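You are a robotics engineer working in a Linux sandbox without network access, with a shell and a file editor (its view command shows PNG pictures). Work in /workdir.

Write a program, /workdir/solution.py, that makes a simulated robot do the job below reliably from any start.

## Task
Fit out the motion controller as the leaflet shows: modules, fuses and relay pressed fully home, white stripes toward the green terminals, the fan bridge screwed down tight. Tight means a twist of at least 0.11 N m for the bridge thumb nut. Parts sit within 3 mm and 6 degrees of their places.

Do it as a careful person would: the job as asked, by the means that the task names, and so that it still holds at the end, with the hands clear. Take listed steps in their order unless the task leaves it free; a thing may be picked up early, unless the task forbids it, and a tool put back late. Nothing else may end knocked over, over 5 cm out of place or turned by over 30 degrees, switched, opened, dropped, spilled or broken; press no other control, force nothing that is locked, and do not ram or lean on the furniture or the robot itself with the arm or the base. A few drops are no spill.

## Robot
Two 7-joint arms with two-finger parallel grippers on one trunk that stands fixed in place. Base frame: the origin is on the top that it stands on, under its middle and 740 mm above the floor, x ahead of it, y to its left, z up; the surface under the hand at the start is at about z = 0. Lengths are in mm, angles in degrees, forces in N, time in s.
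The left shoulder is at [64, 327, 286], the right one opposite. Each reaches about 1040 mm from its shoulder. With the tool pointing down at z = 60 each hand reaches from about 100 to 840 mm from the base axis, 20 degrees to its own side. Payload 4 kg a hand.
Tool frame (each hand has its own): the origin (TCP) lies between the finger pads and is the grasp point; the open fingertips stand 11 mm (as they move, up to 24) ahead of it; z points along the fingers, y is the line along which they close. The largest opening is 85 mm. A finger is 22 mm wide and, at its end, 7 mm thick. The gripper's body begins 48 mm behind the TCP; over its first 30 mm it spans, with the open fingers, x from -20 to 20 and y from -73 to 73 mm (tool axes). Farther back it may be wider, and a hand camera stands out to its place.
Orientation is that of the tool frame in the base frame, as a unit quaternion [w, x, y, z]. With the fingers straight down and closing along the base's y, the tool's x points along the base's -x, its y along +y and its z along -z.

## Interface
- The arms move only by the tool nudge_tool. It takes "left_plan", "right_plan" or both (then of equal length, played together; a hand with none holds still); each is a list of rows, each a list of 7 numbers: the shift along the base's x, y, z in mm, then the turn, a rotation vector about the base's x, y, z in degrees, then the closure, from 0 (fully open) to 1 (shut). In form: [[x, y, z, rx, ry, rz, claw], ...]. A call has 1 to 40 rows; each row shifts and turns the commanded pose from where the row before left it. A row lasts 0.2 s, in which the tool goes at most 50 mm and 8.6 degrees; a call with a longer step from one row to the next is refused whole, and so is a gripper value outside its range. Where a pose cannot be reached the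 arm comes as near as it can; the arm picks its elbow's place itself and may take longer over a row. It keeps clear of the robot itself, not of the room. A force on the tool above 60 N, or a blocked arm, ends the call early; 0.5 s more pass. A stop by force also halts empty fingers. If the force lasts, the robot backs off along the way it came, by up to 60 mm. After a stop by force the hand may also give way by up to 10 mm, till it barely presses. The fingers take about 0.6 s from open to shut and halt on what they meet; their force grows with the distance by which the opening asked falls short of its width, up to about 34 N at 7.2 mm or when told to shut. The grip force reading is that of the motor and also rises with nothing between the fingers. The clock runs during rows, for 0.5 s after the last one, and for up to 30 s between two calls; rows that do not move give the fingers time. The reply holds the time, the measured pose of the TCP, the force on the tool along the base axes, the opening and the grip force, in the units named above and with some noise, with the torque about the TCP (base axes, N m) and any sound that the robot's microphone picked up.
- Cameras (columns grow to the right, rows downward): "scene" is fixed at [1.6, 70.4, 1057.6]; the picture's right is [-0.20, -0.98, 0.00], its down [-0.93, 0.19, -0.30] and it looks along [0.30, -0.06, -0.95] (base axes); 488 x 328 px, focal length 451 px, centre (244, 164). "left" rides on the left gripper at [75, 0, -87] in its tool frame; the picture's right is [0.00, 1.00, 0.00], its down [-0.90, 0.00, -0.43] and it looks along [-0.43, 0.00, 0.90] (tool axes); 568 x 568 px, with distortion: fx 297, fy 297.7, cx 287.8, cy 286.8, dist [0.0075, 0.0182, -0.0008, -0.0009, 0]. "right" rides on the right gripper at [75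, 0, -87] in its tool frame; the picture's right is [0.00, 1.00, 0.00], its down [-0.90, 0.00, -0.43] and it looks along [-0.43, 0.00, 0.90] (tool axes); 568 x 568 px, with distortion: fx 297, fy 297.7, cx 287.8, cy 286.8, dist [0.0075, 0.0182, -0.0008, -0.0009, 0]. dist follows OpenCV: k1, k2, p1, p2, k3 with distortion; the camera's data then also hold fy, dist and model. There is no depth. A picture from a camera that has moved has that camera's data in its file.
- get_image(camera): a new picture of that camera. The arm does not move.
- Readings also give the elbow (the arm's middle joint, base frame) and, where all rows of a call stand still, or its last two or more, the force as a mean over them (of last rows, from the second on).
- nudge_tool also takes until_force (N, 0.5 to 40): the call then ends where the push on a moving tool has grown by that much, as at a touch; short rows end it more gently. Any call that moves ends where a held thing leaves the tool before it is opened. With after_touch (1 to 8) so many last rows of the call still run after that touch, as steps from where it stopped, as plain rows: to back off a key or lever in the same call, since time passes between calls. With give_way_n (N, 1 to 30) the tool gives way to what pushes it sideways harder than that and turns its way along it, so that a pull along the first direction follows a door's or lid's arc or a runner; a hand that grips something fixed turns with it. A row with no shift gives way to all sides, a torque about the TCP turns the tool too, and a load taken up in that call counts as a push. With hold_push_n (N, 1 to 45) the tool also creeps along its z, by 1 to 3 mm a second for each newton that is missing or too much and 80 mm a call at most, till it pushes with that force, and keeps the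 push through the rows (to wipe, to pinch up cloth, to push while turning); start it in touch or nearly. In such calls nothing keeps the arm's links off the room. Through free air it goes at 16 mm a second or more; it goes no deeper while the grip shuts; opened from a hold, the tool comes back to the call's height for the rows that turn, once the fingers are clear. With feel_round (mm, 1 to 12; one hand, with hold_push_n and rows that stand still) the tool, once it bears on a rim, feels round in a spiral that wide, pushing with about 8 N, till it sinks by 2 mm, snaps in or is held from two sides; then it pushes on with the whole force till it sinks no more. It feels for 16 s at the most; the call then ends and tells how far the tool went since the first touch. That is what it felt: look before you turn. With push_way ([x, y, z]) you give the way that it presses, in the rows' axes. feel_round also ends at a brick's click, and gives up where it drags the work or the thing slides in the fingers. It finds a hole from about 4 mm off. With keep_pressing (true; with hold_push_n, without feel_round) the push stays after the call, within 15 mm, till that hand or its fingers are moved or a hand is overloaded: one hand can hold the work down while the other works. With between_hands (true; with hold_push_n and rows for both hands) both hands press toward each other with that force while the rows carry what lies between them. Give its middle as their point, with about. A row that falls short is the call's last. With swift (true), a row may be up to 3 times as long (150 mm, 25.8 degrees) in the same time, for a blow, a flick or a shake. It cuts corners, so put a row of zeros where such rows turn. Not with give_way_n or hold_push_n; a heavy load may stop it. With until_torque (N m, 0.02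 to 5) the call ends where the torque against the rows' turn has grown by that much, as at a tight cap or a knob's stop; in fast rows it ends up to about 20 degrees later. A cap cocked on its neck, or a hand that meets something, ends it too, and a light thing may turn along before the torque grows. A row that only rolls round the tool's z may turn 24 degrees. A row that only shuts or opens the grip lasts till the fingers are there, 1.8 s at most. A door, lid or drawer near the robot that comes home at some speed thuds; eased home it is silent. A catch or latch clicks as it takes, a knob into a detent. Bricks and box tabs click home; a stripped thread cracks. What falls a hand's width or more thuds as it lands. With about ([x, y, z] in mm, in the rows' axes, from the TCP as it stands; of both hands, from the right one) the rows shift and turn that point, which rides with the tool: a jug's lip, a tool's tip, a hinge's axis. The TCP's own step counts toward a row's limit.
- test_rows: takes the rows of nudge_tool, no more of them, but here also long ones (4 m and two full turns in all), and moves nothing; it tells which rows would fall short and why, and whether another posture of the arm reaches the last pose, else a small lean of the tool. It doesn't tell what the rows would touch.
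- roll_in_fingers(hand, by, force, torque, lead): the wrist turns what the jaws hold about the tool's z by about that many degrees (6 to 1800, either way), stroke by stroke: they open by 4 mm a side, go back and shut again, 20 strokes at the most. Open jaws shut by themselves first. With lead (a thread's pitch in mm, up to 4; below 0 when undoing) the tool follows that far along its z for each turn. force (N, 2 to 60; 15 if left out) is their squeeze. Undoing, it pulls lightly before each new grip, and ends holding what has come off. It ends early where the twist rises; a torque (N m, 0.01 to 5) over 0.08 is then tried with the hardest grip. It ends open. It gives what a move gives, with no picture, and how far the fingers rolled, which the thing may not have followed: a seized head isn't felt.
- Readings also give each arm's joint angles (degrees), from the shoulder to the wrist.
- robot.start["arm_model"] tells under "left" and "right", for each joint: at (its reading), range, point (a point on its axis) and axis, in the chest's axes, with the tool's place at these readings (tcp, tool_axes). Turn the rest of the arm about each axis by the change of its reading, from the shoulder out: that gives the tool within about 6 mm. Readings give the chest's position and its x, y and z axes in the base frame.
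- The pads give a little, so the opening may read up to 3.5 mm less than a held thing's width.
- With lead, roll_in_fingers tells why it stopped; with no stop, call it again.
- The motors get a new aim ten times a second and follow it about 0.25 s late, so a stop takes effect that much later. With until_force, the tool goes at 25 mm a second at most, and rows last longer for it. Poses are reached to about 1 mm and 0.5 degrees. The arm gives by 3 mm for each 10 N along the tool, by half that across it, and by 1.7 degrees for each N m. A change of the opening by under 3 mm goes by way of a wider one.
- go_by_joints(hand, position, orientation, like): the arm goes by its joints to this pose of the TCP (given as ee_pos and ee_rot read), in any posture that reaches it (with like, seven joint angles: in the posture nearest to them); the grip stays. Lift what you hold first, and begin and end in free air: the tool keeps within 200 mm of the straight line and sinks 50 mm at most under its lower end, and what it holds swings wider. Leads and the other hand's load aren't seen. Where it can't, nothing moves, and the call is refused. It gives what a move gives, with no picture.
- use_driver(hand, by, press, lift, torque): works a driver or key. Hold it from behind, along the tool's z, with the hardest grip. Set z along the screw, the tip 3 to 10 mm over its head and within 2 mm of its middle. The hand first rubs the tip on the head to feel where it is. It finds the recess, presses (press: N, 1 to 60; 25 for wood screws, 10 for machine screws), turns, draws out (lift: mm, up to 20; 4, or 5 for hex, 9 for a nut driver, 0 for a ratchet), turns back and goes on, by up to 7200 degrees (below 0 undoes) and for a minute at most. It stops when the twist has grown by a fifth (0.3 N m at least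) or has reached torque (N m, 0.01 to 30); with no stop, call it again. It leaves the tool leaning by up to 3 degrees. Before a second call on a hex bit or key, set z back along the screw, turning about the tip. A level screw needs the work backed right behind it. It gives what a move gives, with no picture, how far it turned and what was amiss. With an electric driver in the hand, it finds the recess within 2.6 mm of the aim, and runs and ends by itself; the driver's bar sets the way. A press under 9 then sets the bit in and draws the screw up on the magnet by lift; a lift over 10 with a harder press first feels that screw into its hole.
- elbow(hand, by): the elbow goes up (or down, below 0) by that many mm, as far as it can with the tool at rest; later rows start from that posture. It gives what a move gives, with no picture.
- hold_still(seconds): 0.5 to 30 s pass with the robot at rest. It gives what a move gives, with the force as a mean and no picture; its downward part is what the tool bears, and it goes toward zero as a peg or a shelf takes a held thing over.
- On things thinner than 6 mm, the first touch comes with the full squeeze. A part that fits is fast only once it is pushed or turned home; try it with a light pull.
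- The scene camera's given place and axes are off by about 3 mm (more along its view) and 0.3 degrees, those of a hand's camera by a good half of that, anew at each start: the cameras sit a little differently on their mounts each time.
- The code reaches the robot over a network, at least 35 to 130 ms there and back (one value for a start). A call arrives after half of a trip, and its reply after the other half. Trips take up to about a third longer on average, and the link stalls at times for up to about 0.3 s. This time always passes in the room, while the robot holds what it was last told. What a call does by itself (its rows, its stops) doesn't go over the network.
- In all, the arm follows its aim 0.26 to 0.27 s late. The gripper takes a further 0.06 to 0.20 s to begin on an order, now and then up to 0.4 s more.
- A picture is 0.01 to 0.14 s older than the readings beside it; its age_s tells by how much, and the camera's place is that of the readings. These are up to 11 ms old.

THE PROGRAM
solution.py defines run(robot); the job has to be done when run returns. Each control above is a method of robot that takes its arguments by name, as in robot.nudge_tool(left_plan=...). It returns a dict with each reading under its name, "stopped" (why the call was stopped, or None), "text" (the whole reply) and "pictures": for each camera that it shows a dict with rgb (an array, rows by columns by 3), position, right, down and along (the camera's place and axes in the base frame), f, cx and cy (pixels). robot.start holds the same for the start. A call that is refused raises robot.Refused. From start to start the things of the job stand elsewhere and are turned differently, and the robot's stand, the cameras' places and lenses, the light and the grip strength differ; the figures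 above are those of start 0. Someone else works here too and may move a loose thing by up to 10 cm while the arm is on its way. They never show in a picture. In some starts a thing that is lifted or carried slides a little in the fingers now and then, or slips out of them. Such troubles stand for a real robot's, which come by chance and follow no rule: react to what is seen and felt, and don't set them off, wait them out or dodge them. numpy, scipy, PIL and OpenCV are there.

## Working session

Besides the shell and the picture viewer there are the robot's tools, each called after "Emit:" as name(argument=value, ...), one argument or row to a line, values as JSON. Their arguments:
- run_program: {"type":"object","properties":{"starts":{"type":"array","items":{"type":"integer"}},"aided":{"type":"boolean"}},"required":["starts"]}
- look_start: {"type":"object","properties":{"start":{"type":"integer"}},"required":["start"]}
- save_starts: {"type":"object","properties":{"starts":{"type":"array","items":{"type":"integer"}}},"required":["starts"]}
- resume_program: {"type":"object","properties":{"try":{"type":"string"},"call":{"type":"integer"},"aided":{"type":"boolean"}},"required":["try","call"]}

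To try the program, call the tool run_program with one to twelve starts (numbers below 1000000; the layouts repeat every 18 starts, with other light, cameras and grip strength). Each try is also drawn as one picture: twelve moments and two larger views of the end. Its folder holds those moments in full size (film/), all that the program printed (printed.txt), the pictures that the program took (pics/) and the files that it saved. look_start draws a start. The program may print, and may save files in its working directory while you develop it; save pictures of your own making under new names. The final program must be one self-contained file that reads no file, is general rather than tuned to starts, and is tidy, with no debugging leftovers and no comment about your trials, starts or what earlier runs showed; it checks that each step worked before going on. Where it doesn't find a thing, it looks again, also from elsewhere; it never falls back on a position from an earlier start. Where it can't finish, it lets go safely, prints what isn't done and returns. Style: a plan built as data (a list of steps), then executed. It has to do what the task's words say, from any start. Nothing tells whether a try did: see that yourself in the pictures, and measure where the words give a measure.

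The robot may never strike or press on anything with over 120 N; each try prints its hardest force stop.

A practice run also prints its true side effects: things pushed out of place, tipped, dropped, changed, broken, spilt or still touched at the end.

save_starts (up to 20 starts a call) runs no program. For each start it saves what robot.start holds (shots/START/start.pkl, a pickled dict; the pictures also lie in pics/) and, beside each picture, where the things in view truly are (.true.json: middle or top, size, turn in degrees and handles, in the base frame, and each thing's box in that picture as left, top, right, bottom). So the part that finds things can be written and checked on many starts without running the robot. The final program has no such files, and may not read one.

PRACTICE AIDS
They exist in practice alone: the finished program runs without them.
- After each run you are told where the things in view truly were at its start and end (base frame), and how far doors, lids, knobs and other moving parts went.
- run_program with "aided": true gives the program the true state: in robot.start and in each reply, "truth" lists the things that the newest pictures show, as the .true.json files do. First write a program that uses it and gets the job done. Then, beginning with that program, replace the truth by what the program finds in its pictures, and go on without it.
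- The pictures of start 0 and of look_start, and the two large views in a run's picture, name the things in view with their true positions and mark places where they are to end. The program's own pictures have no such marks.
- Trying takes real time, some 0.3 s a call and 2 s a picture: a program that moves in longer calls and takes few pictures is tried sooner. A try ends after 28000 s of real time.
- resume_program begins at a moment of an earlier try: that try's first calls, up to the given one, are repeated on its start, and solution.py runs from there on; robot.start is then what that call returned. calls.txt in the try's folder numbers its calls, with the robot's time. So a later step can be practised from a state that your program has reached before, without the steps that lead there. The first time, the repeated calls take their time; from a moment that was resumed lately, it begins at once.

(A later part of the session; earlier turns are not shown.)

```bash
cd /workdir && cat src/d_vision.py src/f_world.py
```

```text
# ---------------------------------------------------------------- pictures

MOUNT = pose((75, 0, -87), np.c_[Y, unit(np.array([-0.9026, 0, -0.4305])), unit(np.array([-0.4305, 0, 0.9026]))])


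class Camera:
    """A hand's camera: its lens, its place on the tool, its colour cast and its blur."""

    def __init__(self, picture):
        self.focal, self.middle = np.array([picture["f"], picture.get("fy", picture["f"])]), np.array([picture["cx"], picture["cy"]])
        self.distortion = np.array(picture.get("dist", np.zeros(5)), float)
        self.size = picture["rgb"].shape[:2]
        matrix = np.array([[self.focal[0], 0, self.middle[0]], [0, self.focal[1], self.middle[1]], [0, 0, 1]])
        grid = np.indices(self.size)[::-1].reshape(2, -1).T.astype(np.float32)
        flat = cv2.undistortPoints(grid[:, None], matrix, self.distortion).reshape(*self.size, 2)
        self.rays = np.dstack([flat, np.ones(self.size, np.float32)])
        self.mount, self.gain, self.blur = MOUNT.copy(), np.full(3, 1 / 255), 0.8

    def balance(self, pictures):
        """Sets the gain so that the commonest colour, the table's, comes out as WOOD."""
        pixels = np.vstack([rgb[:self.size[0] // 2:4, ::4].reshape(-1, 3) for rgb in pictures]) + 1.0
        pixels = pixels[(pixels[:, 0] > 1.1 * pixels[:, 2]) & (pixels[:, 0] > pixels[:, 1]) & (pixels[:, 1] > 40)]
        pixels = pixels[pixels[:, 1] > np.percentile(pixels[:, 1], 40)]
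        self.gain = WOOD / np.median(pixels, 0)

    def project(self, points):
        flat = points[..., :2] / np.maximum(points[..., 2:], 1)
        x, y = np.clip(flat[..., 0], -2, 2), np.clip(flat[..., 1], -2, 2)
        k1, k2, p1, p2, k3 = self.distortion.tolist()
        r2 = np.minimum(x * x + y * y, 2)
        radial = 1 + r2 * (k1 + r2 * (k2 + r2 * k3))
        bend = np.stack([2 * p1 * x * y + p2 * (r2 + 2 * x * x), p1 * (r2 + 2 * y * y) + 2 * p2 * x * y], -1)
        return (flat * radial[..., None] + bend) * self.focal.astype(flat.dtype) + self.middle.astype(flat.dtype)


class View:
    """A picture with the pose of the tool that took it, and the nearness of whatever blocks the sight in it."""

    def __init__(self, camera, rgb, tool):
        self.camera, self.rgb, self.tool, self.whole = camera, rgb, tool, (0, 0, *camera.size[::-1])
        self.hidden = np.zeros(camera.size, np.float16)

    def behind(self, blockers):
        """The same view with these (shape, pose) blocking the sight as well."""
        view = copy.copy(self)
        view.hidden = self.hidden.copy()
        for shape, T in blockers:
            window = self.window(carry(T, shape.corners), 2, 1)
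            if window:
                nearness = cv2.dilate(self.draw(shape, T, window, 1)[1], np.ones((3, 3), np.uint8))
                np.maximum(cut(view.hidden, window), nearness, out=cut(view.hidden, window))
        return view

    @property
    def eye(self):
        return self.tool @ self.camera.mount

    def project(self, points):
        return self.camera.project(carry(inv(self.eye), points))

    def sees(self, points, border=0):
        points = carry(inv(self.eye), points)
        pixels = np.rint(self.camera.project(points)).astype(int)
        inside = np.clip(pixels, border, np.array(self.camera.size[::-1]) - 1 - border)
        free = self.hidden[inside[..., 1], inside[..., 0]] * points[..., 2] < 1
        return (inside == pixels).all(-1) & (points[..., 2] > 20) & free

    def window(self, points, margin, nearest=20):
        """Left, top, right and bottom of the part of the picture round the points, or None."""
        pixels = self.project(points)
        low = np.maximum(np.floor(pixels.min(0)) - margin, 0).astype(int)
        high = np.minimum(np.ceil(pixels.max(0)) + margin + 1, self.camera.size[::-1]).astype(int)
        ahead = carry(inv(self.eye), points)[:, 2].min() > nearest
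        return (*low, *high) if ahead and np.all(high - low > margin + 4) else None

    def crop(self, window):
        return (cut(self.rgb, window) * self.camera.gain).astype(np.float32)

    def draw(self, shape, T, window, fine):
        """Faces of a shape, drawn so many times finer than the pixels, and their nearness at the pixels."""
        local = inv(T) @ self.eye
        points = carry(inv(local), shape.corners)
        size = ((window[3] - window[1]) * fine, (window[2] - window[0]) * fine)
        if points[:, 2].min() < 1:
            return np.zeros(size, np.uint16), np.zeros((size[0] // fine, size[1] // fine), np.float32)
        faces = shape.draw(local[:3, 3], (self.camera.project(points) - window[:2] + 0.5) * fine - 0.5, size)
        rays = cut(self.camera.rays, window) @ local[:3, :3].T
        return faces, shape.nearness(local[:3, 3], rays, faces[fine // 2::fine, fine // 2::fine])


def cut(image, window):
    return image[window[1]:window[3], window[0]:window[2]]


def smooth(image, sigma):
    return cv2.GaussianBlur(image, (0, 0), sigma).reshape(image.shape) if sigma > 0.05 else image


def fill_in(image, known):
    """The image with its unknown pixels filled from the known ones round them."""
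    both = np.dstack([image * known[..., None], known]).astype(np.float32)
    both = smooth(both, 1.2) + 1e-2 * smooth(both, 3) + 1e-4 * cv2.blur(both, (31, 31)) + 1e-7 * both.mean((0, 1))
    return both[..., :3] / (both[..., 3:] + 1e-12)


class Sketch:
    """A shape drawn over a picture, its faces coloured as the picture has them."""

    def __init__(self, view, shape, T, soften=0.5, window=None):
        sigma = np.hypot(view.camera.blur, soften)
        self.view, self.shape, self.T = view, shape, T
        self.window = window or view.window(carry(T, shape.corners), int(3 * sigma) + 4)
        if self.window is None:
            return
        rows, cols = self.window[3] - self.window[1], self.window[2] - self.window[0]
        fine = 4 if rows * cols < 12000 else 2
        faces, nearness = view.draw(shape, T, self.window, fine)
        shades = np.append(0, shape.shades + 1)[faces]
        count = len(shape.paints) + 1
        pixel = (np.arange(rows * fine) // fine * cols)[:, None] + np.arange(cols * fine) // fine
        cover = np.bincount((pixel * count + shades).ravel(), minlength=rows * cols * count).reshape(rows, cols, count)
        used = np.flatnonzero(cover[..., 1:].any((0, 1)))
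        if not len(used):
            self.window = None
            return
        self.cover, self.paints = smooth(cover[..., used + 1].astype(np.float32) / fine ** 2, sigma), shape.paints[used]
        self.inside = self.cover.sum(2)
        reach = np.ones((2 * int(1.5 * sigma) + 3,) * 2, np.uint8)
        self.nearness = np.where(nearness > 0, cv2.dilate(nearness, np.ones((3, 3), np.uint8)), cv2.dilate(nearness, reach))
        behind = np.where(self.nearness > 0, self.nearness, nearness.max())
        self.free = (cut(view.hidden, self.window) < behind).astype(np.float32)
        if not self.free.all():
            self.free = cv2.erode(self.free, np.ones((2 * int(sigma) + 1,) * 2, np.uint8))
        self.image = smooth(view.crop(self.window), soften)

    def colour(self, behind=None, strict=False):
        """Colours the faces; strict keeps them to their paints. Returns how each pixel differs."""
        if behind is None:
            behind = fill_in(self.image, (self.inside < 0.03) * self.free)
        rest = (1 - self.inside)[..., None] * behind
        A = (self.cover * self.free[..., None]).reshape(-1, len(self.paints))
        paints = PAINT_COLOURS[self.paints]
        colours = np.linalg.solve(A.T @ A + 0.3 * np.eye(len(paints)), A.T @ (self.image - rest).reshape(-1, 3) + 0.25 * paints)
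        if strict:
            light = np.clip(np.sum(colours * paints, 1) / np.sum(paints ** 2, 1), 0.35, 1.7)
            light = np.maximum(light, np.where(self.paints == PAINT_NAMES.index("white"), 0.55, 0))[:, None]
            colours = light * paints + np.clip(colours - light * paints, -0.04, 0.04)
        self.colours = colours
        self.drawn = (self.cover @ colours.astype(np.float32) + rest).astype(np.float32)
        return self.image - self.drawn

    def equations(self, about, strict=False):
        """Normal equations for a small shift (mm) and turn (degrees) of the shape about a point."""
        error = self.colour(strict=strict)
        use = (self.nearness > 0) & (self.free > 0)
        if use.sum() < 20:
            return np.zeros((6, 6)), np.zeros(6)
        noise = max(np.median(np.sum(error[use] ** 2, 1)), 0.02 ** 2)
        slope = [cv2.Sobel(self.drawn, -1, *d, ksize=3, scale=f / 8) for d, f in zip(((1, 0), (0, 1)), self.view.camera.focal)]
        use &= (np.abs(slope[0]) + np.abs(slope[1])) @ np.ones(3, np.float32) > 0.5
        slope = [part[use] for part in slope]
        rays, near, eye, error = cut(self.view.camera.rays, self.window)[use], self.nearness[use][:, None], self.view.eye, error[use]
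        arm = carry(eye, rays / near) - about
        J = 0
        for axis in (0, 1):
            push = (eye[:3, axis] - rays[:, axis:axis + 1] * eye[:3, 2]) * near
            J = J - slope[axis][:, :, None] * np.c_[push, np.cross(arm, push) * np.radians(1)][:, None]
        weight = 1 / (noise + np.sum(error ** 2, 1) / 3) / 30
        weighted = (J * weight[:, None, None]).reshape(-1, 6)
        return weighted.T @ J.reshape(-1, 6), weighted.T @ error.ravel()


def nudged(T, about, step):
    return shift(*step[:3]) @ turned_about(T, about, step[3:])


def offset_from(T, reference, about):
    """The shift and turn about a point that take the reference to T."""
    change = T @ inv(reference)
    return np.r_[carry(change, about) - about, rotvec(change[:3, :3])]


LOOSE = (10, 10, 10, 20, 20, 20)
LEVEL = (10, 10, 10, 0.001, 0.001, 20)
FLAT = (10, 10, 0.001, 0.001, 0.001, 20)


def refine(views, shapes, T, spread=LOOSE, frame=np.eye(4), softens=(2, 2, 1.2, 1.2, 0.6, 0.6, 0.6), strict=False):
    """Fits the shapes' common pose to the views. Spread is the doubt about T along and about the frame's axes."""
    start, axes = T, np.kron(np.eye(2), frame[:3, :3])
    prior = axes @ np.diag(np.asarray(spread, float) ** -2) @ axes.T
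    centre = np.mean([shape.centre for shape in shapes], 0)
    for soften in softens:
        about = carry(T, centre)
        H, g = prior.copy(), -prior @ offset_from(T, start, carry(start, centre))
        for view, shape in itertools.product(views, shapes):
            sketch = Sketch(view, shape, T, soften)
            if sketch.window:
                more = sketch.equations(about, strict)
                H, g = H + more[0], g + more[1]
        step = np.linalg.solve(H, g)
        T = nudged(T, about, 1.2 * step / max(1, np.linalg.norm(step / (3, 3, 3, 10, 10, 10))))
    return T


def skew(v):
    return np.cross(np.eye(3), v)


def calibration_step(views, cameras, shapes, T, soften):
    """The small shifts and turns of the board, and of each camera on its mount, that fit the views better."""
    spread = np.r_[(20, 20, 0.3, 0.01, 0.01, 20), np.tile((2, 2, 2, 0.4, 0.4, 0.4), len(cameras))]
    about, H = T[:3, 3], np.diag(spread ** -2.0)
    g = -H @ np.concatenate([(0, 0, T[2, 3], 0, 0, 0), *[offset_from(camera.mount, MOUNT, MOUNT[:3, 3]) for camera in cameras]])
    for view in views:
        link, axes, k = np.zeros((6, len(spread))), view.tool[:3, :3], 6 + 6 * cameras.index(view.camera)
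        link[:, :6] = np.eye(6)
        link[:, k:k + 6] = -np.block([[axes, -np.radians(1) * skew(about - view.eye[:3, 3]) @ axes], [np.zeros((3, 3)), axes]])
        A, b = np.zeros((6, 6)), np.zeros(6)
        for sketch in (Sketch(view, shape, T, soften) for shape in shapes):
            if sketch.window:
                more = sketch.equations(about)
                A, b = A + more[0], b + more[1]
        doubt = np.linalg.inv(np.eye(6) + A @ np.diag(np.square((0.1, 0.1, 0.1, 0.04, 0.04, 0.04))))
        H, g = H + link.T @ doubt @ A @ link, g + link.T @ doubt @ b
    return np.linalg.solve(H, g).reshape(-1, 6)


def calibrate(views, shapes, T):
    """Fits the board's pose on the table together with the mounts of the cameras that took the views."""
    cameras = list(dict.fromkeys(view.camera for view in views))
    for soften, momentum in ((3.5, 0.65), (2, 0.45), (1.2, 0.2), (0.6, 0.2)):
        steps = 0
        for _ in range(25):
            steps = momentum * steps + 1.3 * calibration_step(views, cameras, shapes, T, soften)
            T = nudged(T, T[:3, 3], steps[0] * (1, 1, 1, 0, 0, 1))
            for camera, step in zip(cameras, steps[1:]):
                camera.mount = nudged(camera.mount, camera.mount[:3, 3], step)
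            if np.abs(steps * (1, 1, 1, 3, 3, 3)).max() < 0.06 + 0.04 * soften:
                break
    return T


def judge_blur(views, shapes, T):
    """Sets each camera's blur to the one with which the shapes match best."""
    for camera in dict.fromkeys(view.camera for view in views):
        errors = {}
        for camera.blur in (0.4, 0.7, 1.0, 1.4, 1.9):
            sketches = [Sketch(view, shape, T, window=view.window(carry(T, shape.corners), 8))
                        for view in views if view.camera is camera for shape in shapes]
            errors[camera.blur] = sum(np.sum(np.abs(s.colour(strict=True)).sum(2) * s.free) for s in sketches if s.window)
        camera.blur = min(errors, key=errors.get)


# ---------------------------------------------------------------- what stands where

WALL_X = 680
ROBOT_BODY = Shape(block("black", 110, 90, 0, 1100, (5, 0)), *[disc("black", 130, 0, 420, (60, y)) for y in (-330, 330)])


@dataclass(eq=False)
class Thing:
    kind: Kind
    pose: np.ndarray
    driven: bool = False  # felt or heard to go home
    fitted: bool = False  # seen to be home as well
    fetched: bool = False  # last put down only to get it into the open
    mishaps: int = 0  # since it was last put down as planned
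    misses: list = field(default_factory=list)  # (hand, tool pose) at the ends of legs that came to nothing

    @property
    def centre(self):
        return carry(self.pose, self.kind.shape.centre)


class World:
    """The things that have been found, and the table under them."""

    def __init__(self, table=None):
        self.things, self.table = [], table

    @property
    def board(self):
        return self.things[0] if self.things else None

    @property
    def loose(self):
        return [thing for thing in self.things if not thing.kind.flat and not thing.fitted]

    def shapes(self, but=None):
        return [(thing.kind.shape, thing.pose) for thing in self.things if thing is not but]

    def blockers(self, but):
        """What may stand between a camera and that thing."""
        return [(thing.kind.shape, thing.pose) for thing in self.things if not (thing is but or thing.kind.flat)] + self.on_board()[:1]

    def beside(self, thing):
        return [other for other in self.loose if other is not thing and other.kind.shape.radius < 50
                and np.linalg.norm(other.centre - thing.centre) < 55]

    def take_in(self, views, names):
        """Adds those of the named things that the views show and that aren't known yet."""
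        known = [thing.kind.name for thing in self.things]
        wanted = [KINDS[name] for name in dict.fromkeys(names) for _ in range(names.count(name) - known.count(name))]
        for match in find(views, wanted, self.shapes(), self.chance()) if wanted else []:
            kind, T = match.kind, match.pose
            if kind.flat:
                T = locate_flat(views, kind, T, [(thing.kind.shape, thing.pose) for thing in self.loose])
            elif kind.shape.radius > 50:
                best = [evidence.view for evidence in evidence_round(views, kind, match.centre, [], 3)]
                T = refine(best, [kind.shape], T, softens=(6, 5, 5, 4, 4, 3, 3, 2, 1))
            self.add(Thing(kind, T))

    def add(self, thing):
        self.things.append(thing)
        self.table.explain(thing.kind.shape, thing.pose)

    def on_board(self):
        return [(STUDS, self.board.pose)] + [(thing.kind.shape, thing.pose) for thing in self.things if thing.fitted]

    def over_board(self):
        parts = [thing for thing in self.things if not thing.kind.flat]
        return [part for part in parts if np.all(np.abs(carry(inv(self.board.pose), part.centre)[:2]) < BOARD.high[:2])]

    def move_board(self, T):
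        change = T @ inv(self.board.pose)
        for thing in self.things:
            thing.pose = change @ thing.pose if thing.fitted else thing.pose
        self.board.pose = T

    def chance(self):
        """How likely each place on the table is to hold something that belongs to the job."""
        if self.board is None:
            return self.table.top * (GRID[..., 0] < 500)
        robot = Relief()
        robot.add(ROBOT_BODY, np.eye(4))
        near = np.clip((750 - np.linalg.norm(GRID - self.board.centre, axis=2)) / 300, 0.05, 1) * (robot.under(GRID) == 0)
        return near * self.table.top * np.where(self.table.bulky, 0 if self.furnished else 0.25, 1)

    @property
    def furnished(self):
        return sum(thing.kind.flat for thing in self.things) == 3

    def ground(self, below=np.inf):
        """What parts may lie on, as far as it ends below that height."""
        relief = Relief()
        for thing in self.things:
            if thing.kind.flat or (thing.fitted and np.isinf(below)):
                relief.add(thing.kind.shape, thing.pose, below)
        return relief

    def relief(self, but=None):
        relief = Relief()
        if self.table:
            step = int(GRID_STEP)
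            heights = self.table.heights().repeat(step, 0).repeat(step, 1)
            row, col = (GRID[0, 0, :2] - Relief.CORNER).astype(int) - 1
            relief.heights[row:row + heights.shape[0], col:col + heights.shape[1]] = heights
        relief.heights[WALL_X - Relief.CORNER[0]:] = 2000
        for shape, T in [(ROBOT_BODY, np.eye(4))] + self.shapes(but) + (self.on_board() if self.board else []):
            relief.add(shape, T)
        return relief

    def free_spots(self, thing, count=6):
        """Bare places with room round them where the thing may be put down, the handiest first."""
        bare = self.table.top & ~morph(self.table.covered, cv2.MORPH_OPEN, 12) & (self.relief(thing).grown(2).under(GRID) == 0)
        room = cv2.distanceTransform(np.pad(bare, 1).astype(np.uint8), cv2.DIST_L2, 5)[1:-1, 1:-1] * GRID_STEP
        way = np.linalg.norm(GRID - thing.centre, axis=2) + np.linalg.norm(GRID - self.board.centre, axis=2)
        worth = np.minimum(room, 100) - 0.06 * way - 0.25 * np.maximum(np.abs(GRID[..., 0] - 350) - 70, 0)
        worth[room < thing.kind.shape.radius + 16] = -np.inf
        spots = []
        while len(spots) < count and np.isfinite(worth.max()):
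            spots.append(GRID[np.unravel_index(worth.argmax(), worth.shape)])
            worth[np.linalg.norm(GRID - spots[-1], axis=2) < 70] = -np.inf
        return spots
```

```bash
cd /workdir && cat src/e_finding.py
```

```text
# ---------------------------------------------------------------- finding things by their colours

GROUND = {"wood": 1.0, "shadow": 0.3, "black": 0.01, "white": 0.01, "green": 0.003}
GRID_STEP = 3.0
GRID = np.stack(np.meshgrid(np.arange(30, 700, GRID_STEP), np.arange(-780, 780, GRID_STEP), [0], indexing="ij"), -1)[:, :, 0]


def cell_of(point):
    return tuple(np.clip(np.rint((point - GRID[0, 0])[:2] / GRID_STEP).astype(int), 0, np.subtract(GRID.shape[:2], 1)))


def tones(rgb):
    """Warmth beside a neutral grey, magenta and brightness of colours."""
    red, green, blue = np.moveaxis(np.log(rgb + np.float32(0.02)), -1, 0)
    return (red - blue) / 2 - 0.12, (red + blue) / 2 - green, np.log(rgb.mean(-1) + 0.02)


def likeness(tone, paint):
    """The density of a paint's colours at the given tones."""
    colour, *spreads = PAINTS[paint]
    usual = [float(value) for value in tones(np.array(colour))]
    warm, magenta, bright = (a - b for a, b in zip(tone, usual))
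    along = unit(np.array([usual[0] + 0.02, usual[1]])).tolist()
    offsets = warm * along[0] + magenta * along[1], magenta * along[0] - warm * along[1], bright
    return (1 + sum((a / b) ** 2 for a, b in zip(offsets, spreads)) / 9) ** -6 / float(15 * np.prod(spreads))


class Evidence:
    """For a window of a picture: how much better each paint explains a pixel than the table and the known things do."""

    def __init__(self, view, window, paints, known, coarse=1):
        self.view, self.window, self.coarse = view, window, coarse
        self.nearness = cut(view.hidden, window).astype(np.float32)
        labels = np.full(self.nearness.shape, -1)
        for shape, T in known:
            own = view.window(carry(T, shape.corners), 1) or (0, 0, 0, 0)
            own = (*np.maximum(own[:2], window[:2]), *np.minimum(own[2:], window[2:]))
            if own[0] < own[2] and own[1] < own[3]:
                faces, nearness = view.draw(shape, T, own, 1)
                part = np.subtract(own, window[:2] * 2)
                front = nearness > cut(self.nearness, part)
                cut(self.nearness, part)[front] = nearness[front]
                cut(labels, part)[front] = shape.paints[shape.shades[faces[front] - 1]]
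        labels, self.nearness = labels[::coarse, ::coarse], self.nearness[::coarse, ::coarse]
        self.tone = tones(smooth(view.crop(window), 0.4 * coarse)[::coarse, ::coarse])
        ground = 0.002 + sum(share * likeness(self.tone, paint) for paint, share in GROUND.items())
        for paint in np.unique(labels[labels >= 0]):
            near = cv2.dilate((labels == paint).astype(np.uint8), np.ones((5, 5) if coarse == 1 else (3, 3), np.uint8))
            ground = ground + near * likeness(self.tone, PAINT_NAMES[paint])
        self.slots = np.zeros(len(PAINTS), int)
        self.slots[paints] = np.arange(len(paints))
        self.maps = np.dstack([np.log(np.minimum(likeness(self.tone, PAINT_NAMES[paint]) / ground + 0.1, 15)) for paint in paints])
        self.labelled = labels >= 0

    def cells(self, points):
        """Row and column for points in the camera's frame, and whether they are in plain sight."""
        pixels = np.rint((self.view.camera.project(points) - np.float32(self.window[:2])) / self.coarse).astype(int)
        cols, rows = np.clip(pixels[..., 0], 0, self.maps.shape[1] - 1), np.clip(pixels[..., 1], 0, self.maps.shape[0] - 1)
        inside = (cols == pixels[..., 0]) & (rows == pixels[..., 1]) & (points[..., 2] > 20)
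        return rows, cols, inside & (self.nearness[rows, cols] * (points[..., 2] - 5) < 1)

    def score(self, kind, axes, centres):
        """For each pose (axes and centre): the evidence summed over the area seen, and that area."""
        eye = self.view.eye
        sights = np.einsum("pji,pj->pi", axes, eye[:3, 3] - centres)
        points, paints, areas = (column[np.argmax(sights @ kind.SIGHTS.T, 1)] for column in kind.looks)
        points = points @ np.float32(axes.transpose(0, 2, 1) @ eye[:3, :3]) + np.float32(carry(inv(eye), centres))[:, None]
        rows, cols, seen = self.cells(points)
        return np.array([np.mean(self.maps[rows, cols, self.slots[paints]] * seen, 1), seen.mean(1)]) * areas

    def stray(self, kind, T):
        """The area of the kind's own paint round the shape, as a share of the shape's area."""
        faces = self.view.draw(kind.shape, T, self.window, 1)[0][::self.coarse, ::self.coarse]
        distance = cv2.distanceTransform((faces == 0).astype(np.uint8), cv2.DIST_L2, 3)
        ring = (distance > 1.5) & (distance < 3 + 0.4 * np.sqrt(np.sum(faces > 0)))
        return np.sum(self.maps[..., self.slots[PAINT_NAMES.index(kind.paint)]][ring] > 1) / (np.sum(faces > 0) + 10)


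def paint_maps(views, paints, known):
    """For each paint, the mean evidence over the table's grid at the height where the views agree best."""
    levels = (5, 14, 24)
    sums = np.zeros((len(levels), *GRID.shape[:2], len(paints) + 1), np.float32)
    for view in views:
        evidence = Evidence(view, view.whole, [PAINT_NAMES.index(paint) for paint in paints], known, 2)
        maps = np.dstack([evidence.maps, np.ones(evidence.maps.shape[:2], np.float32)])
        for k, level in enumerate(levels):
            points = np.float32(carry(inv(view.eye), GRID + level * Z))
            ahead = np.abs(points[..., :2]).max(2) < points[..., 2]
            rows, cols, seen = evidence.cells(points[ahead])
            sums[k][ahead] += maps[rows, cols] * (seen * 300 ** 2 / np.sum(points[ahead] ** 2, 1))[:, None]
    return dict(zip(paints, np.moveaxis(np.maximum(sums[..., :-1] / (sums[..., -1:] + 0.2), 0).max(0), 2, 0)))


def morph(mask, operation, size):
    return cv2.morphologyEx(mask.astype(np.uint8), operation, np.ones((2 * int(size / GRID_STEP / 2) + 1,) * 2, np.uint8)) > 0


def footprint(shape, T, margin):
    outline = cv2.convexHull(np.int32((carry(T, shape.corners) - GRID[0, 0])[:, 1::-1] / GRID_STEP + 0.5))
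    return morph(cv2.fillConvexPoly(np.zeros(GRID.shape[:2], np.uint8), outline, 1), cv2.MORPH_DILATE, 2 * margin)


class Table:
    """What the views tell of the table: where it is bare, where parts may lie, and how high the other things on it are."""

    def __init__(self, views):
        seen, bare, wood = np.zeros((3, *GRID.shape[:2]), bool)
        for view in views:
            sees = view.sees(GRID, 2)
            cols, rows = np.rint(view.project(GRID[sees])).astype(int).T
            tone = tones(smooth(view.crop(view.whole), 1.5)[rows, cols])
            like = {paint: likeness(tone, paint) for paint in ("wood", "shadow", "white", "grey")}
            seen |= sees
            bare[sees] |= like["wood"] + like["shadow"] > 1 + like["white"] + like["grey"]
            wood[sees] |= like["wood"] > 2 * like["shadow"] + 10
        outline = cv2.convexHull(np.argwhere(morph(wood, cv2.MORPH_OPEN, 40))[:, ::-1].astype(np.int32))
        self.top = (cv2.fillConvexPoly(np.zeros(seen.shape, np.uint8), outline, 1) > 0) & seen
        self.covered, self.seen = ~morph(bare, cv2.MORPH_OPEN, 15), seen

    def explain(self, shape, T):
        self.covered &= ~footprint(shape, T, 8)

    @property
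    def bulky(self):
        return morph(self.covered, cv2.MORPH_OPEN, 66)

    def heights(self):
        """Bulky things are taken for leaflets that slope up away from the robot, the others to be as high as a hand is wide."""
        heights, bulky = np.zeros(GRID.shape[:2], np.float32), self.bulky
        for row in range(1, len(heights)):
            heights[row] = np.clip(heights[row - 1] + 1.8 * GRID_STEP, 12, 280) * bulky[row]
        others = morph(self.covered & ~morph(bulky, cv2.MORPH_DILATE, 12) & self.seen, cv2.MORPH_OPEN, 22)
        return np.maximum(heights, 100 * morph(others, cv2.MORPH_DILATE, 40))


def peaks(field, kind, count):
    """The places on the table where a thing of that size would cover most of the field."""
    sigma = min(kind.shape.radius / 3.5, 30) / GRID_STEP
    field = smooth(np.ascontiguousarray(field), sigma)
    if not kind.flat:
        field = field - 0.8 * smooth(field, 3 * sigma)
    tops = np.argwhere((field == cv2.dilate(field, np.ones((2 * int(2 * sigma) + 1,) * 2, np.uint8))) & (field > 0.08))
    return [GRID[tuple(top)] for top in sorted(tops, key=lambda top: -field[tuple(top)])[:count]]


@dataclass(eq=False)
class Match:
    """A pose of a kind, with the mean evidence of its colours and the area (mm² per view) over which they are seen."""

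    kind: Kind
    pose: np.ndarray
    quality: float
    area: float

    @property
    def score(self):
        return self.quality * self.area

    @property
    def centre(self):
        return carry(self.pose, self.kind.shape.centre)


def evidence_round(views, kind, place, known, limit=4):
    """The evidence round a place in the views that show it best."""
    reach = kind.shape.radius * 1.25 + 14
    ball = place + reach * sphere(40) * (1, 1, min(1, 35 / reach))
    worth = {view: np.mean(view.sees(place + 0.6 * (ball - place))) / np.linalg.norm(view.eye[:3, 3] - place) for view in views}
    best = [view for view in sorted(views, key=worth.get, reverse=True)[:limit] if worth[view] > 0.4 * max(worth.values())]
    near = [(shape, T) for shape, T in known if np.linalg.norm(carry(T, shape.centre) - place) < shape.radius + reach + 40]
    windows = [(view, view.window(ball, 3) or (view.whole if kind.flat else None)) for view in best]
    return [Evidence(view, window, np.unique(kind.shape.paints), near, 1 if reach < 60 else 2) for view, window in windows if window]


def judge(evidences, kind, T):
    score, area = sum(evidence.score(kind, T[None, :3, :3], carry(T, [kind.shape.centre])) for evidence in evidences)[:, 0]
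    stray = np.median([evidence.stray(kind, T) for evidence in evidences])
    quality = score / (area + 10) - 2.5 * stray
    return Match(kind, T, quality, area / len(evidences))


def search(evidences, kind, place, floor, tries, keep):
    """Climbs from many random poses near a place to the few different ones with the most evidence."""
    shape, random = kind.shape, np.random.default_rng(0)
    rests = random.choice([np.eye(4)] + kind.rests, tries)[:, :3, :3]
    axes = Rotation.from_rotvec(random.uniform(-np.pi, np.pi, (tries, 1)) * Z).as_matrix() @ rests
    if shape.radius < 50:
        axes[:tries // 4] = Rotation.random(tries // 4, random_state=0).as_matrix()
    hull = shape.corners[ConvexHull(shape.corners).vertices] - shape.centre
    centres = place + random.normal(0, shape.radius / 7, (tries, 3))
    centres[:, 2] = floor * random.integers(2, size=tries) - np.min(axes[:, 2] @ hull.T, 1)
    centres[::3, 2] = centres[::3, 2] if kind.flat else np.maximum(centres[::3, 2], place[2])
    scores = sum(evidence.score(kind, axes, centres)[0] for evidence in evidences)
    for stage, stride in enumerate((1, 0.8, 0.6, 0.4, 0.25, 0.15, 0.08)):
        for _ in range(2 + 2 * stage):
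            steps = random.normal(0, stride, (len(axes), 6)) * ([1.5 + shape.radius / 10] * 3 + [0.25 - shape.radius / 1000] * 3)
            steps *= (1, 1, 0, 0, 0, 1) if kind.flat else random.random(steps.shape) < 0.55
            new_axes, new_centres = Rotation.from_rotvec(steps[:, 3:]).as_matrix() @ axes, centres + steps[:, :3]
            new_centres[:, 2] = np.maximum(new_centres[:, 2], -np.min(new_axes[:, 2] @ hull.T, 1))
            new_scores = sum(evidence.score(kind, new_axes, new_centres)[0] for evidence in evidences)
            better = new_scores > scores
            axes[better], centres[better], scores[better] = new_axes[better], new_centres[better], new_scores[better]
        order = np.argsort(-scores)
        axes, centres, scores = axes[order], centres[order], scores[order]
        repeats = np.tril(turns_between(kind, axes, axes) < 25, -1).sum(1)
        order = np.sort(np.argsort(np.arange(len(axes)) + len(axes) * 0.15 * repeats)[:max(len(axes) // 2, 16)])
        axes, centres, scores = axes[order], centres[order], scores[order]
    fresh = ~np.tril(turns_between(kind, axes, axes) < 25, -1).any(1)
    return [pose(centre - R @ shape.centre, R) for R, centre in zip(axes[fresh][:keep], centres[fresh])]


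def turns_between(kind, first, second):
    """The angles between two sets of axes, but for turns in which the kind looks alike."""
    if kind.symmetry == ROUND:
        cosines = first[:, :, 2] @ second[:, :, 2].T
    else:
        twins = [(second @ T[:3, :3]).reshape(-1, 9) for T in kind.twins(np.eye(4))]
        cosines = (np.max([first.reshape(-1, 9) @ twin.T for twin in twins], 0) - 1) / 2
    return np.degrees(np.arccos(np.clip(cosines, -1, 1)))


def taken(place, known):
    """Whether the middle of a known part is there."""
    return any(shape.radius < 50 and np.linalg.norm(carry(T, shape.centre) - place) < 7 for shape, T in known)


def find(views, wanted, known, chance):
    """The best matches that don't overlap, for a list of kinds in which a kind may come more than once."""
    fields, matches, found = paint_maps(views, list({kind.paint for kind in wanted}), known), [], []
    for kind in dict.fromkeys(wanted):
        rivals = sum(other.paint in (kind.paint, {"blue": "navy", "navy": "blue"}.get(kind.paint)) for other in wanted)
        for place in peaks(fields[kind.paint] * chance, kind, rivals + 2):
            evidences = evidence_round(views, kind, place + 12 * Z, known)
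            if evidences:
                matches.append(judge(evidences, kind, search(evidences, kind, place, 8, 160, 1)[0]))
    for match in sorted(matches, key=lambda match: -match.score * chance[cell_of(match.centre)]):
        apart = all(np.linalg.norm((match.centre - other.centre)[:2]) > 0.7 * min(match.kind.shape.radius, other.kind.shape.radius)
                    for other in found)
        lacking = sum(other.kind is match.kind for other in found) < wanted.count(match.kind)
        if apart and lacking and not taken(match.centre, known) and match.quality * chance[cell_of(match.centre)] > 0.25:
            found.append(match)
    return found


def mismatches(views, shape, poses):
    """How badly each of the poses explains the views, as a share of the least."""
    errors = np.zeros(len(poses))
    for view in views:
        window = view.window(np.vstack([carry(T, shape.corners) for T in poses]), 7)
        sketches = [Sketch(view, shape, T, 0.5, window) for T in poses] if window else []
        if sketches and all(sketch.window for sketch in sketches):
            inside, free = np.max([sketch.inside for sketch in sketches], 0), np.min([sketch.free for sketch in sketches], 0)
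            behind = fill_in(sketches[0].image, (inside < 0.03) * free)
            sizes = [np.sum(sketch.colour(behind, strict=True) ** 2, 2) for sketch in sketches]
            errors += [np.sum(np.log1p(size / 0.06 ** 2) * free * (inside >= 0.03)) for size in sizes]
    return (errors + 1) / (errors.min() + 1)


def agreement(views, shapes, T):
    """How well the edges of the drawn shapes agree with those in the views, from 0 to 1."""
    sums = np.zeros(3)
    for sketch in (Sketch(view, shape, T, 0.8) for view in views for shape in shapes):
        if sketch.window:
            sketch.colour(strict=True)
            mask = (sketch.free * (sketch.inside > 0.05))[..., None]
            seen, drawn = (np.dstack(np.gradient(np.sqrt(np.abs(image)), axis=(0, 1))) * mask for image in (sketch.image, sketch.drawn))
            sums += np.sum(seen * drawn), np.sum(seen ** 2), np.sum(drawn ** 2)
    return sums[0] / (np.sqrt(sums[1] * sums[2]) + 1e-3)


def present(evidences, kind, T):
    """Whether the thing is seen at that pose: by its colours or, where it gleams or mirrors, by its edges."""
    quality = judge(evidences, kind, T).quality
    return quality > 0.9 or agreement([evidence.view for evidence in evidences], [kind.shape], T) > 0.7 - 0.15 * quality


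def glitter(views, T):
    """The mean fine contrast in the views where a relay's blades would be, leaving out the edges of its case."""
    total = np.zeros(2)
    for sketch in (Sketch(view, RELAY, T, 0) for view in views):
        case = sketch.window and Sketch(sketch.view, RELAY_CASE, T, 0.8, sketch.window)
        if case and case.window:
            plain = np.maximum(case.cover.max(2), 1 - case.inside) > 0.95
            blades = sketch.cover[..., sketch.paints == PAINT_NAMES.index("metal")].sum(2) * sketch.free * plain
            grey = np.log(sketch.image.mean(2) + 0.05)
            total += np.sum(blades * np.abs(smooth(grey, 0.8) - smooth(grey, 1.8))), blades.sum()
    return total[0] / (total[1] + 20)


def facing(views, kind, T):
    """Of the turns that leave the body's outline as it is, the one whose stripe, print and blades agree with the views."""
    poses = [T @ turn(Z, degrees) for degrees in range(0, 360 // kind.symmetry, 180)]
    if kind.shape is RELAY:
        poses = [T @ turned_about(np.eye(4), RELAY_CASE.centre, way) for way in Rotation.create_group("O").as_rotvec(degrees=True)]
        poses = [other for other in poses if abs(carry(other, RELAY.corners)[:, 2].min() - carry(T, RELAY.corners)[:, 2].min()) < 1.5]
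        T = poses[np.argmin(mismatches(views, RELAY, poses) - [4 * glitter(views, other) for other in poses])]
        poses = [T @ turn(Z, degrees) for degrees in range(0, 360, 90)]
    return poses[np.argmin(mismatches(views, kind.shape, poses))]


def locate_flat(views, kind, T, known):
    """The exact pose of a tray or the board, from a rough one."""
    views = [evidence.view.behind(known) for evidence in evidence_round(views, kind, carry(T, kind.shape.centre), [], 4)]
    T = refine(views, [kind.shape], kind.settled(T, 0), FLAT, softens=(6, 5, 5, 4, 4, 3, 3, 2))
    return refine(views, [kind.shape], facing(views, kind, T), FLAT, softens=(2, 1.5, 1, 0.6))


def locate(views, kind, believed, known, ground, floor):
    """The exact pose of a part near the believed one, or None. It rests on the ground, unless it clearly leans or stands higher."""
    shape, small, place = kind.shape, kind.shape.radius < 50, carry(believed, kind.shape.centre)
    for _ in range(3):
        evidences = evidence_round(views, kind, place, known, 3)
        if not evidences:
            return None
        guesses = [judge(evidences, kind, T) for T in search(evidences, kind, place, float(ground.under(place)), 600, 6 if small else 1)]
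        best = max(guesses, key=lambda guess: guess.score)
        moved, place = np.linalg.norm(best.centre - place), best.centre
        if moved < 5 or best.quality < 0:
            break
    views = [evidence.view for evidence in evidences]
    worth, ring, tried = max(best.score, best.area, 1), sphere(60) * (1, 1, 0), []
    uneven = np.ptp(ground.under(best.centre + (shape.radius + 4) * ring)) > 1

    def consider(T, spread, doubt):
        for other, other_spread, _ in tried:
            alike = turns_between(kind, T[None, :3, :3], other[None, :3, :3]) < 15
            near = np.abs(carry(T, shape.centre) - carry(other, shape.centre)) < (3, 3, 2 if spread is FLAT else 4)
            if alike and near.all() and other_spread is spread:
                return
        tried.append((refine(views, [shape], T, spread, softens=(1.5, 1.2, 1, 0.8, 0.6, 0.6), strict=True), spread, doubt))

    consider(kind.settled(believed, carry(believed, shape.corners)[:, 2].min()), LEVEL, 0.06 if uneven else 0.2)
    flips = [kind.flipped(best.pose, axis) for axis in (X, Y) if small]
    for T in [guess.pose for guess in guesses if guess.score >= best.score - 0.45 * worth] + flips + [believed]:
        for level in np.unique(ground.under(carry(T, shape.centre) + 3 * ring)) if small else []:
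            consider(kind.settled(T, level), FLAT, 0)
        if uneven or T is best.pose:
            consider(kind.settled(T, carry(T, shape.corners)[:, 2].min()), LEVEL, 0.06 if uneven else 0.2)
            consider(T, LOOSE, 0.12 if uneven else 0.32)
    poses, spreads, doubts = zip(*tried)
    scores = np.array([judge(evidences, kind, T).score for T in poses])
    sunk = np.array([max(-floor.clearance(carry(T, shape.corners)) - 1.2, 0) for T in poses])
    winner = np.argmin(mismatches(views, shape, poses) - 0.5 * scores / worth + doubts + np.minimum(0.5 * sunk, 0.7))
    T = refine(views, [shape], poses[winner], spreads[winner], softens=(2, 1.5, 1, 0.8), strict=True)
    T = refine(views, [shape], facing(views, kind, T), spreads[winner], softens=(0.8, 0.6, 0.5, 0.5))
    return kind.plain(T) if present(evidences, kind, T) and not taken(carry(T, shape.centre), known) else None


def bar_colour(views, bar, T):
    """Whether the bar printed beside a driver's socket is red or purple."""
    sketches = [sketch for sketch in (Sketch(view, bar, T) for view in views) if sketch.window]
    total = np.zeros(3)
    for sketch in sketches:
        sketch.colour()
        total += (sketch.cover * sketch.free[..., None]).sum((0, 1)) * (sketch.paints == PAINT_NAMES.index("purple")) @ sketch.colours
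    return "red" if total[0] > 1.7 * total[2] else "purple"
```

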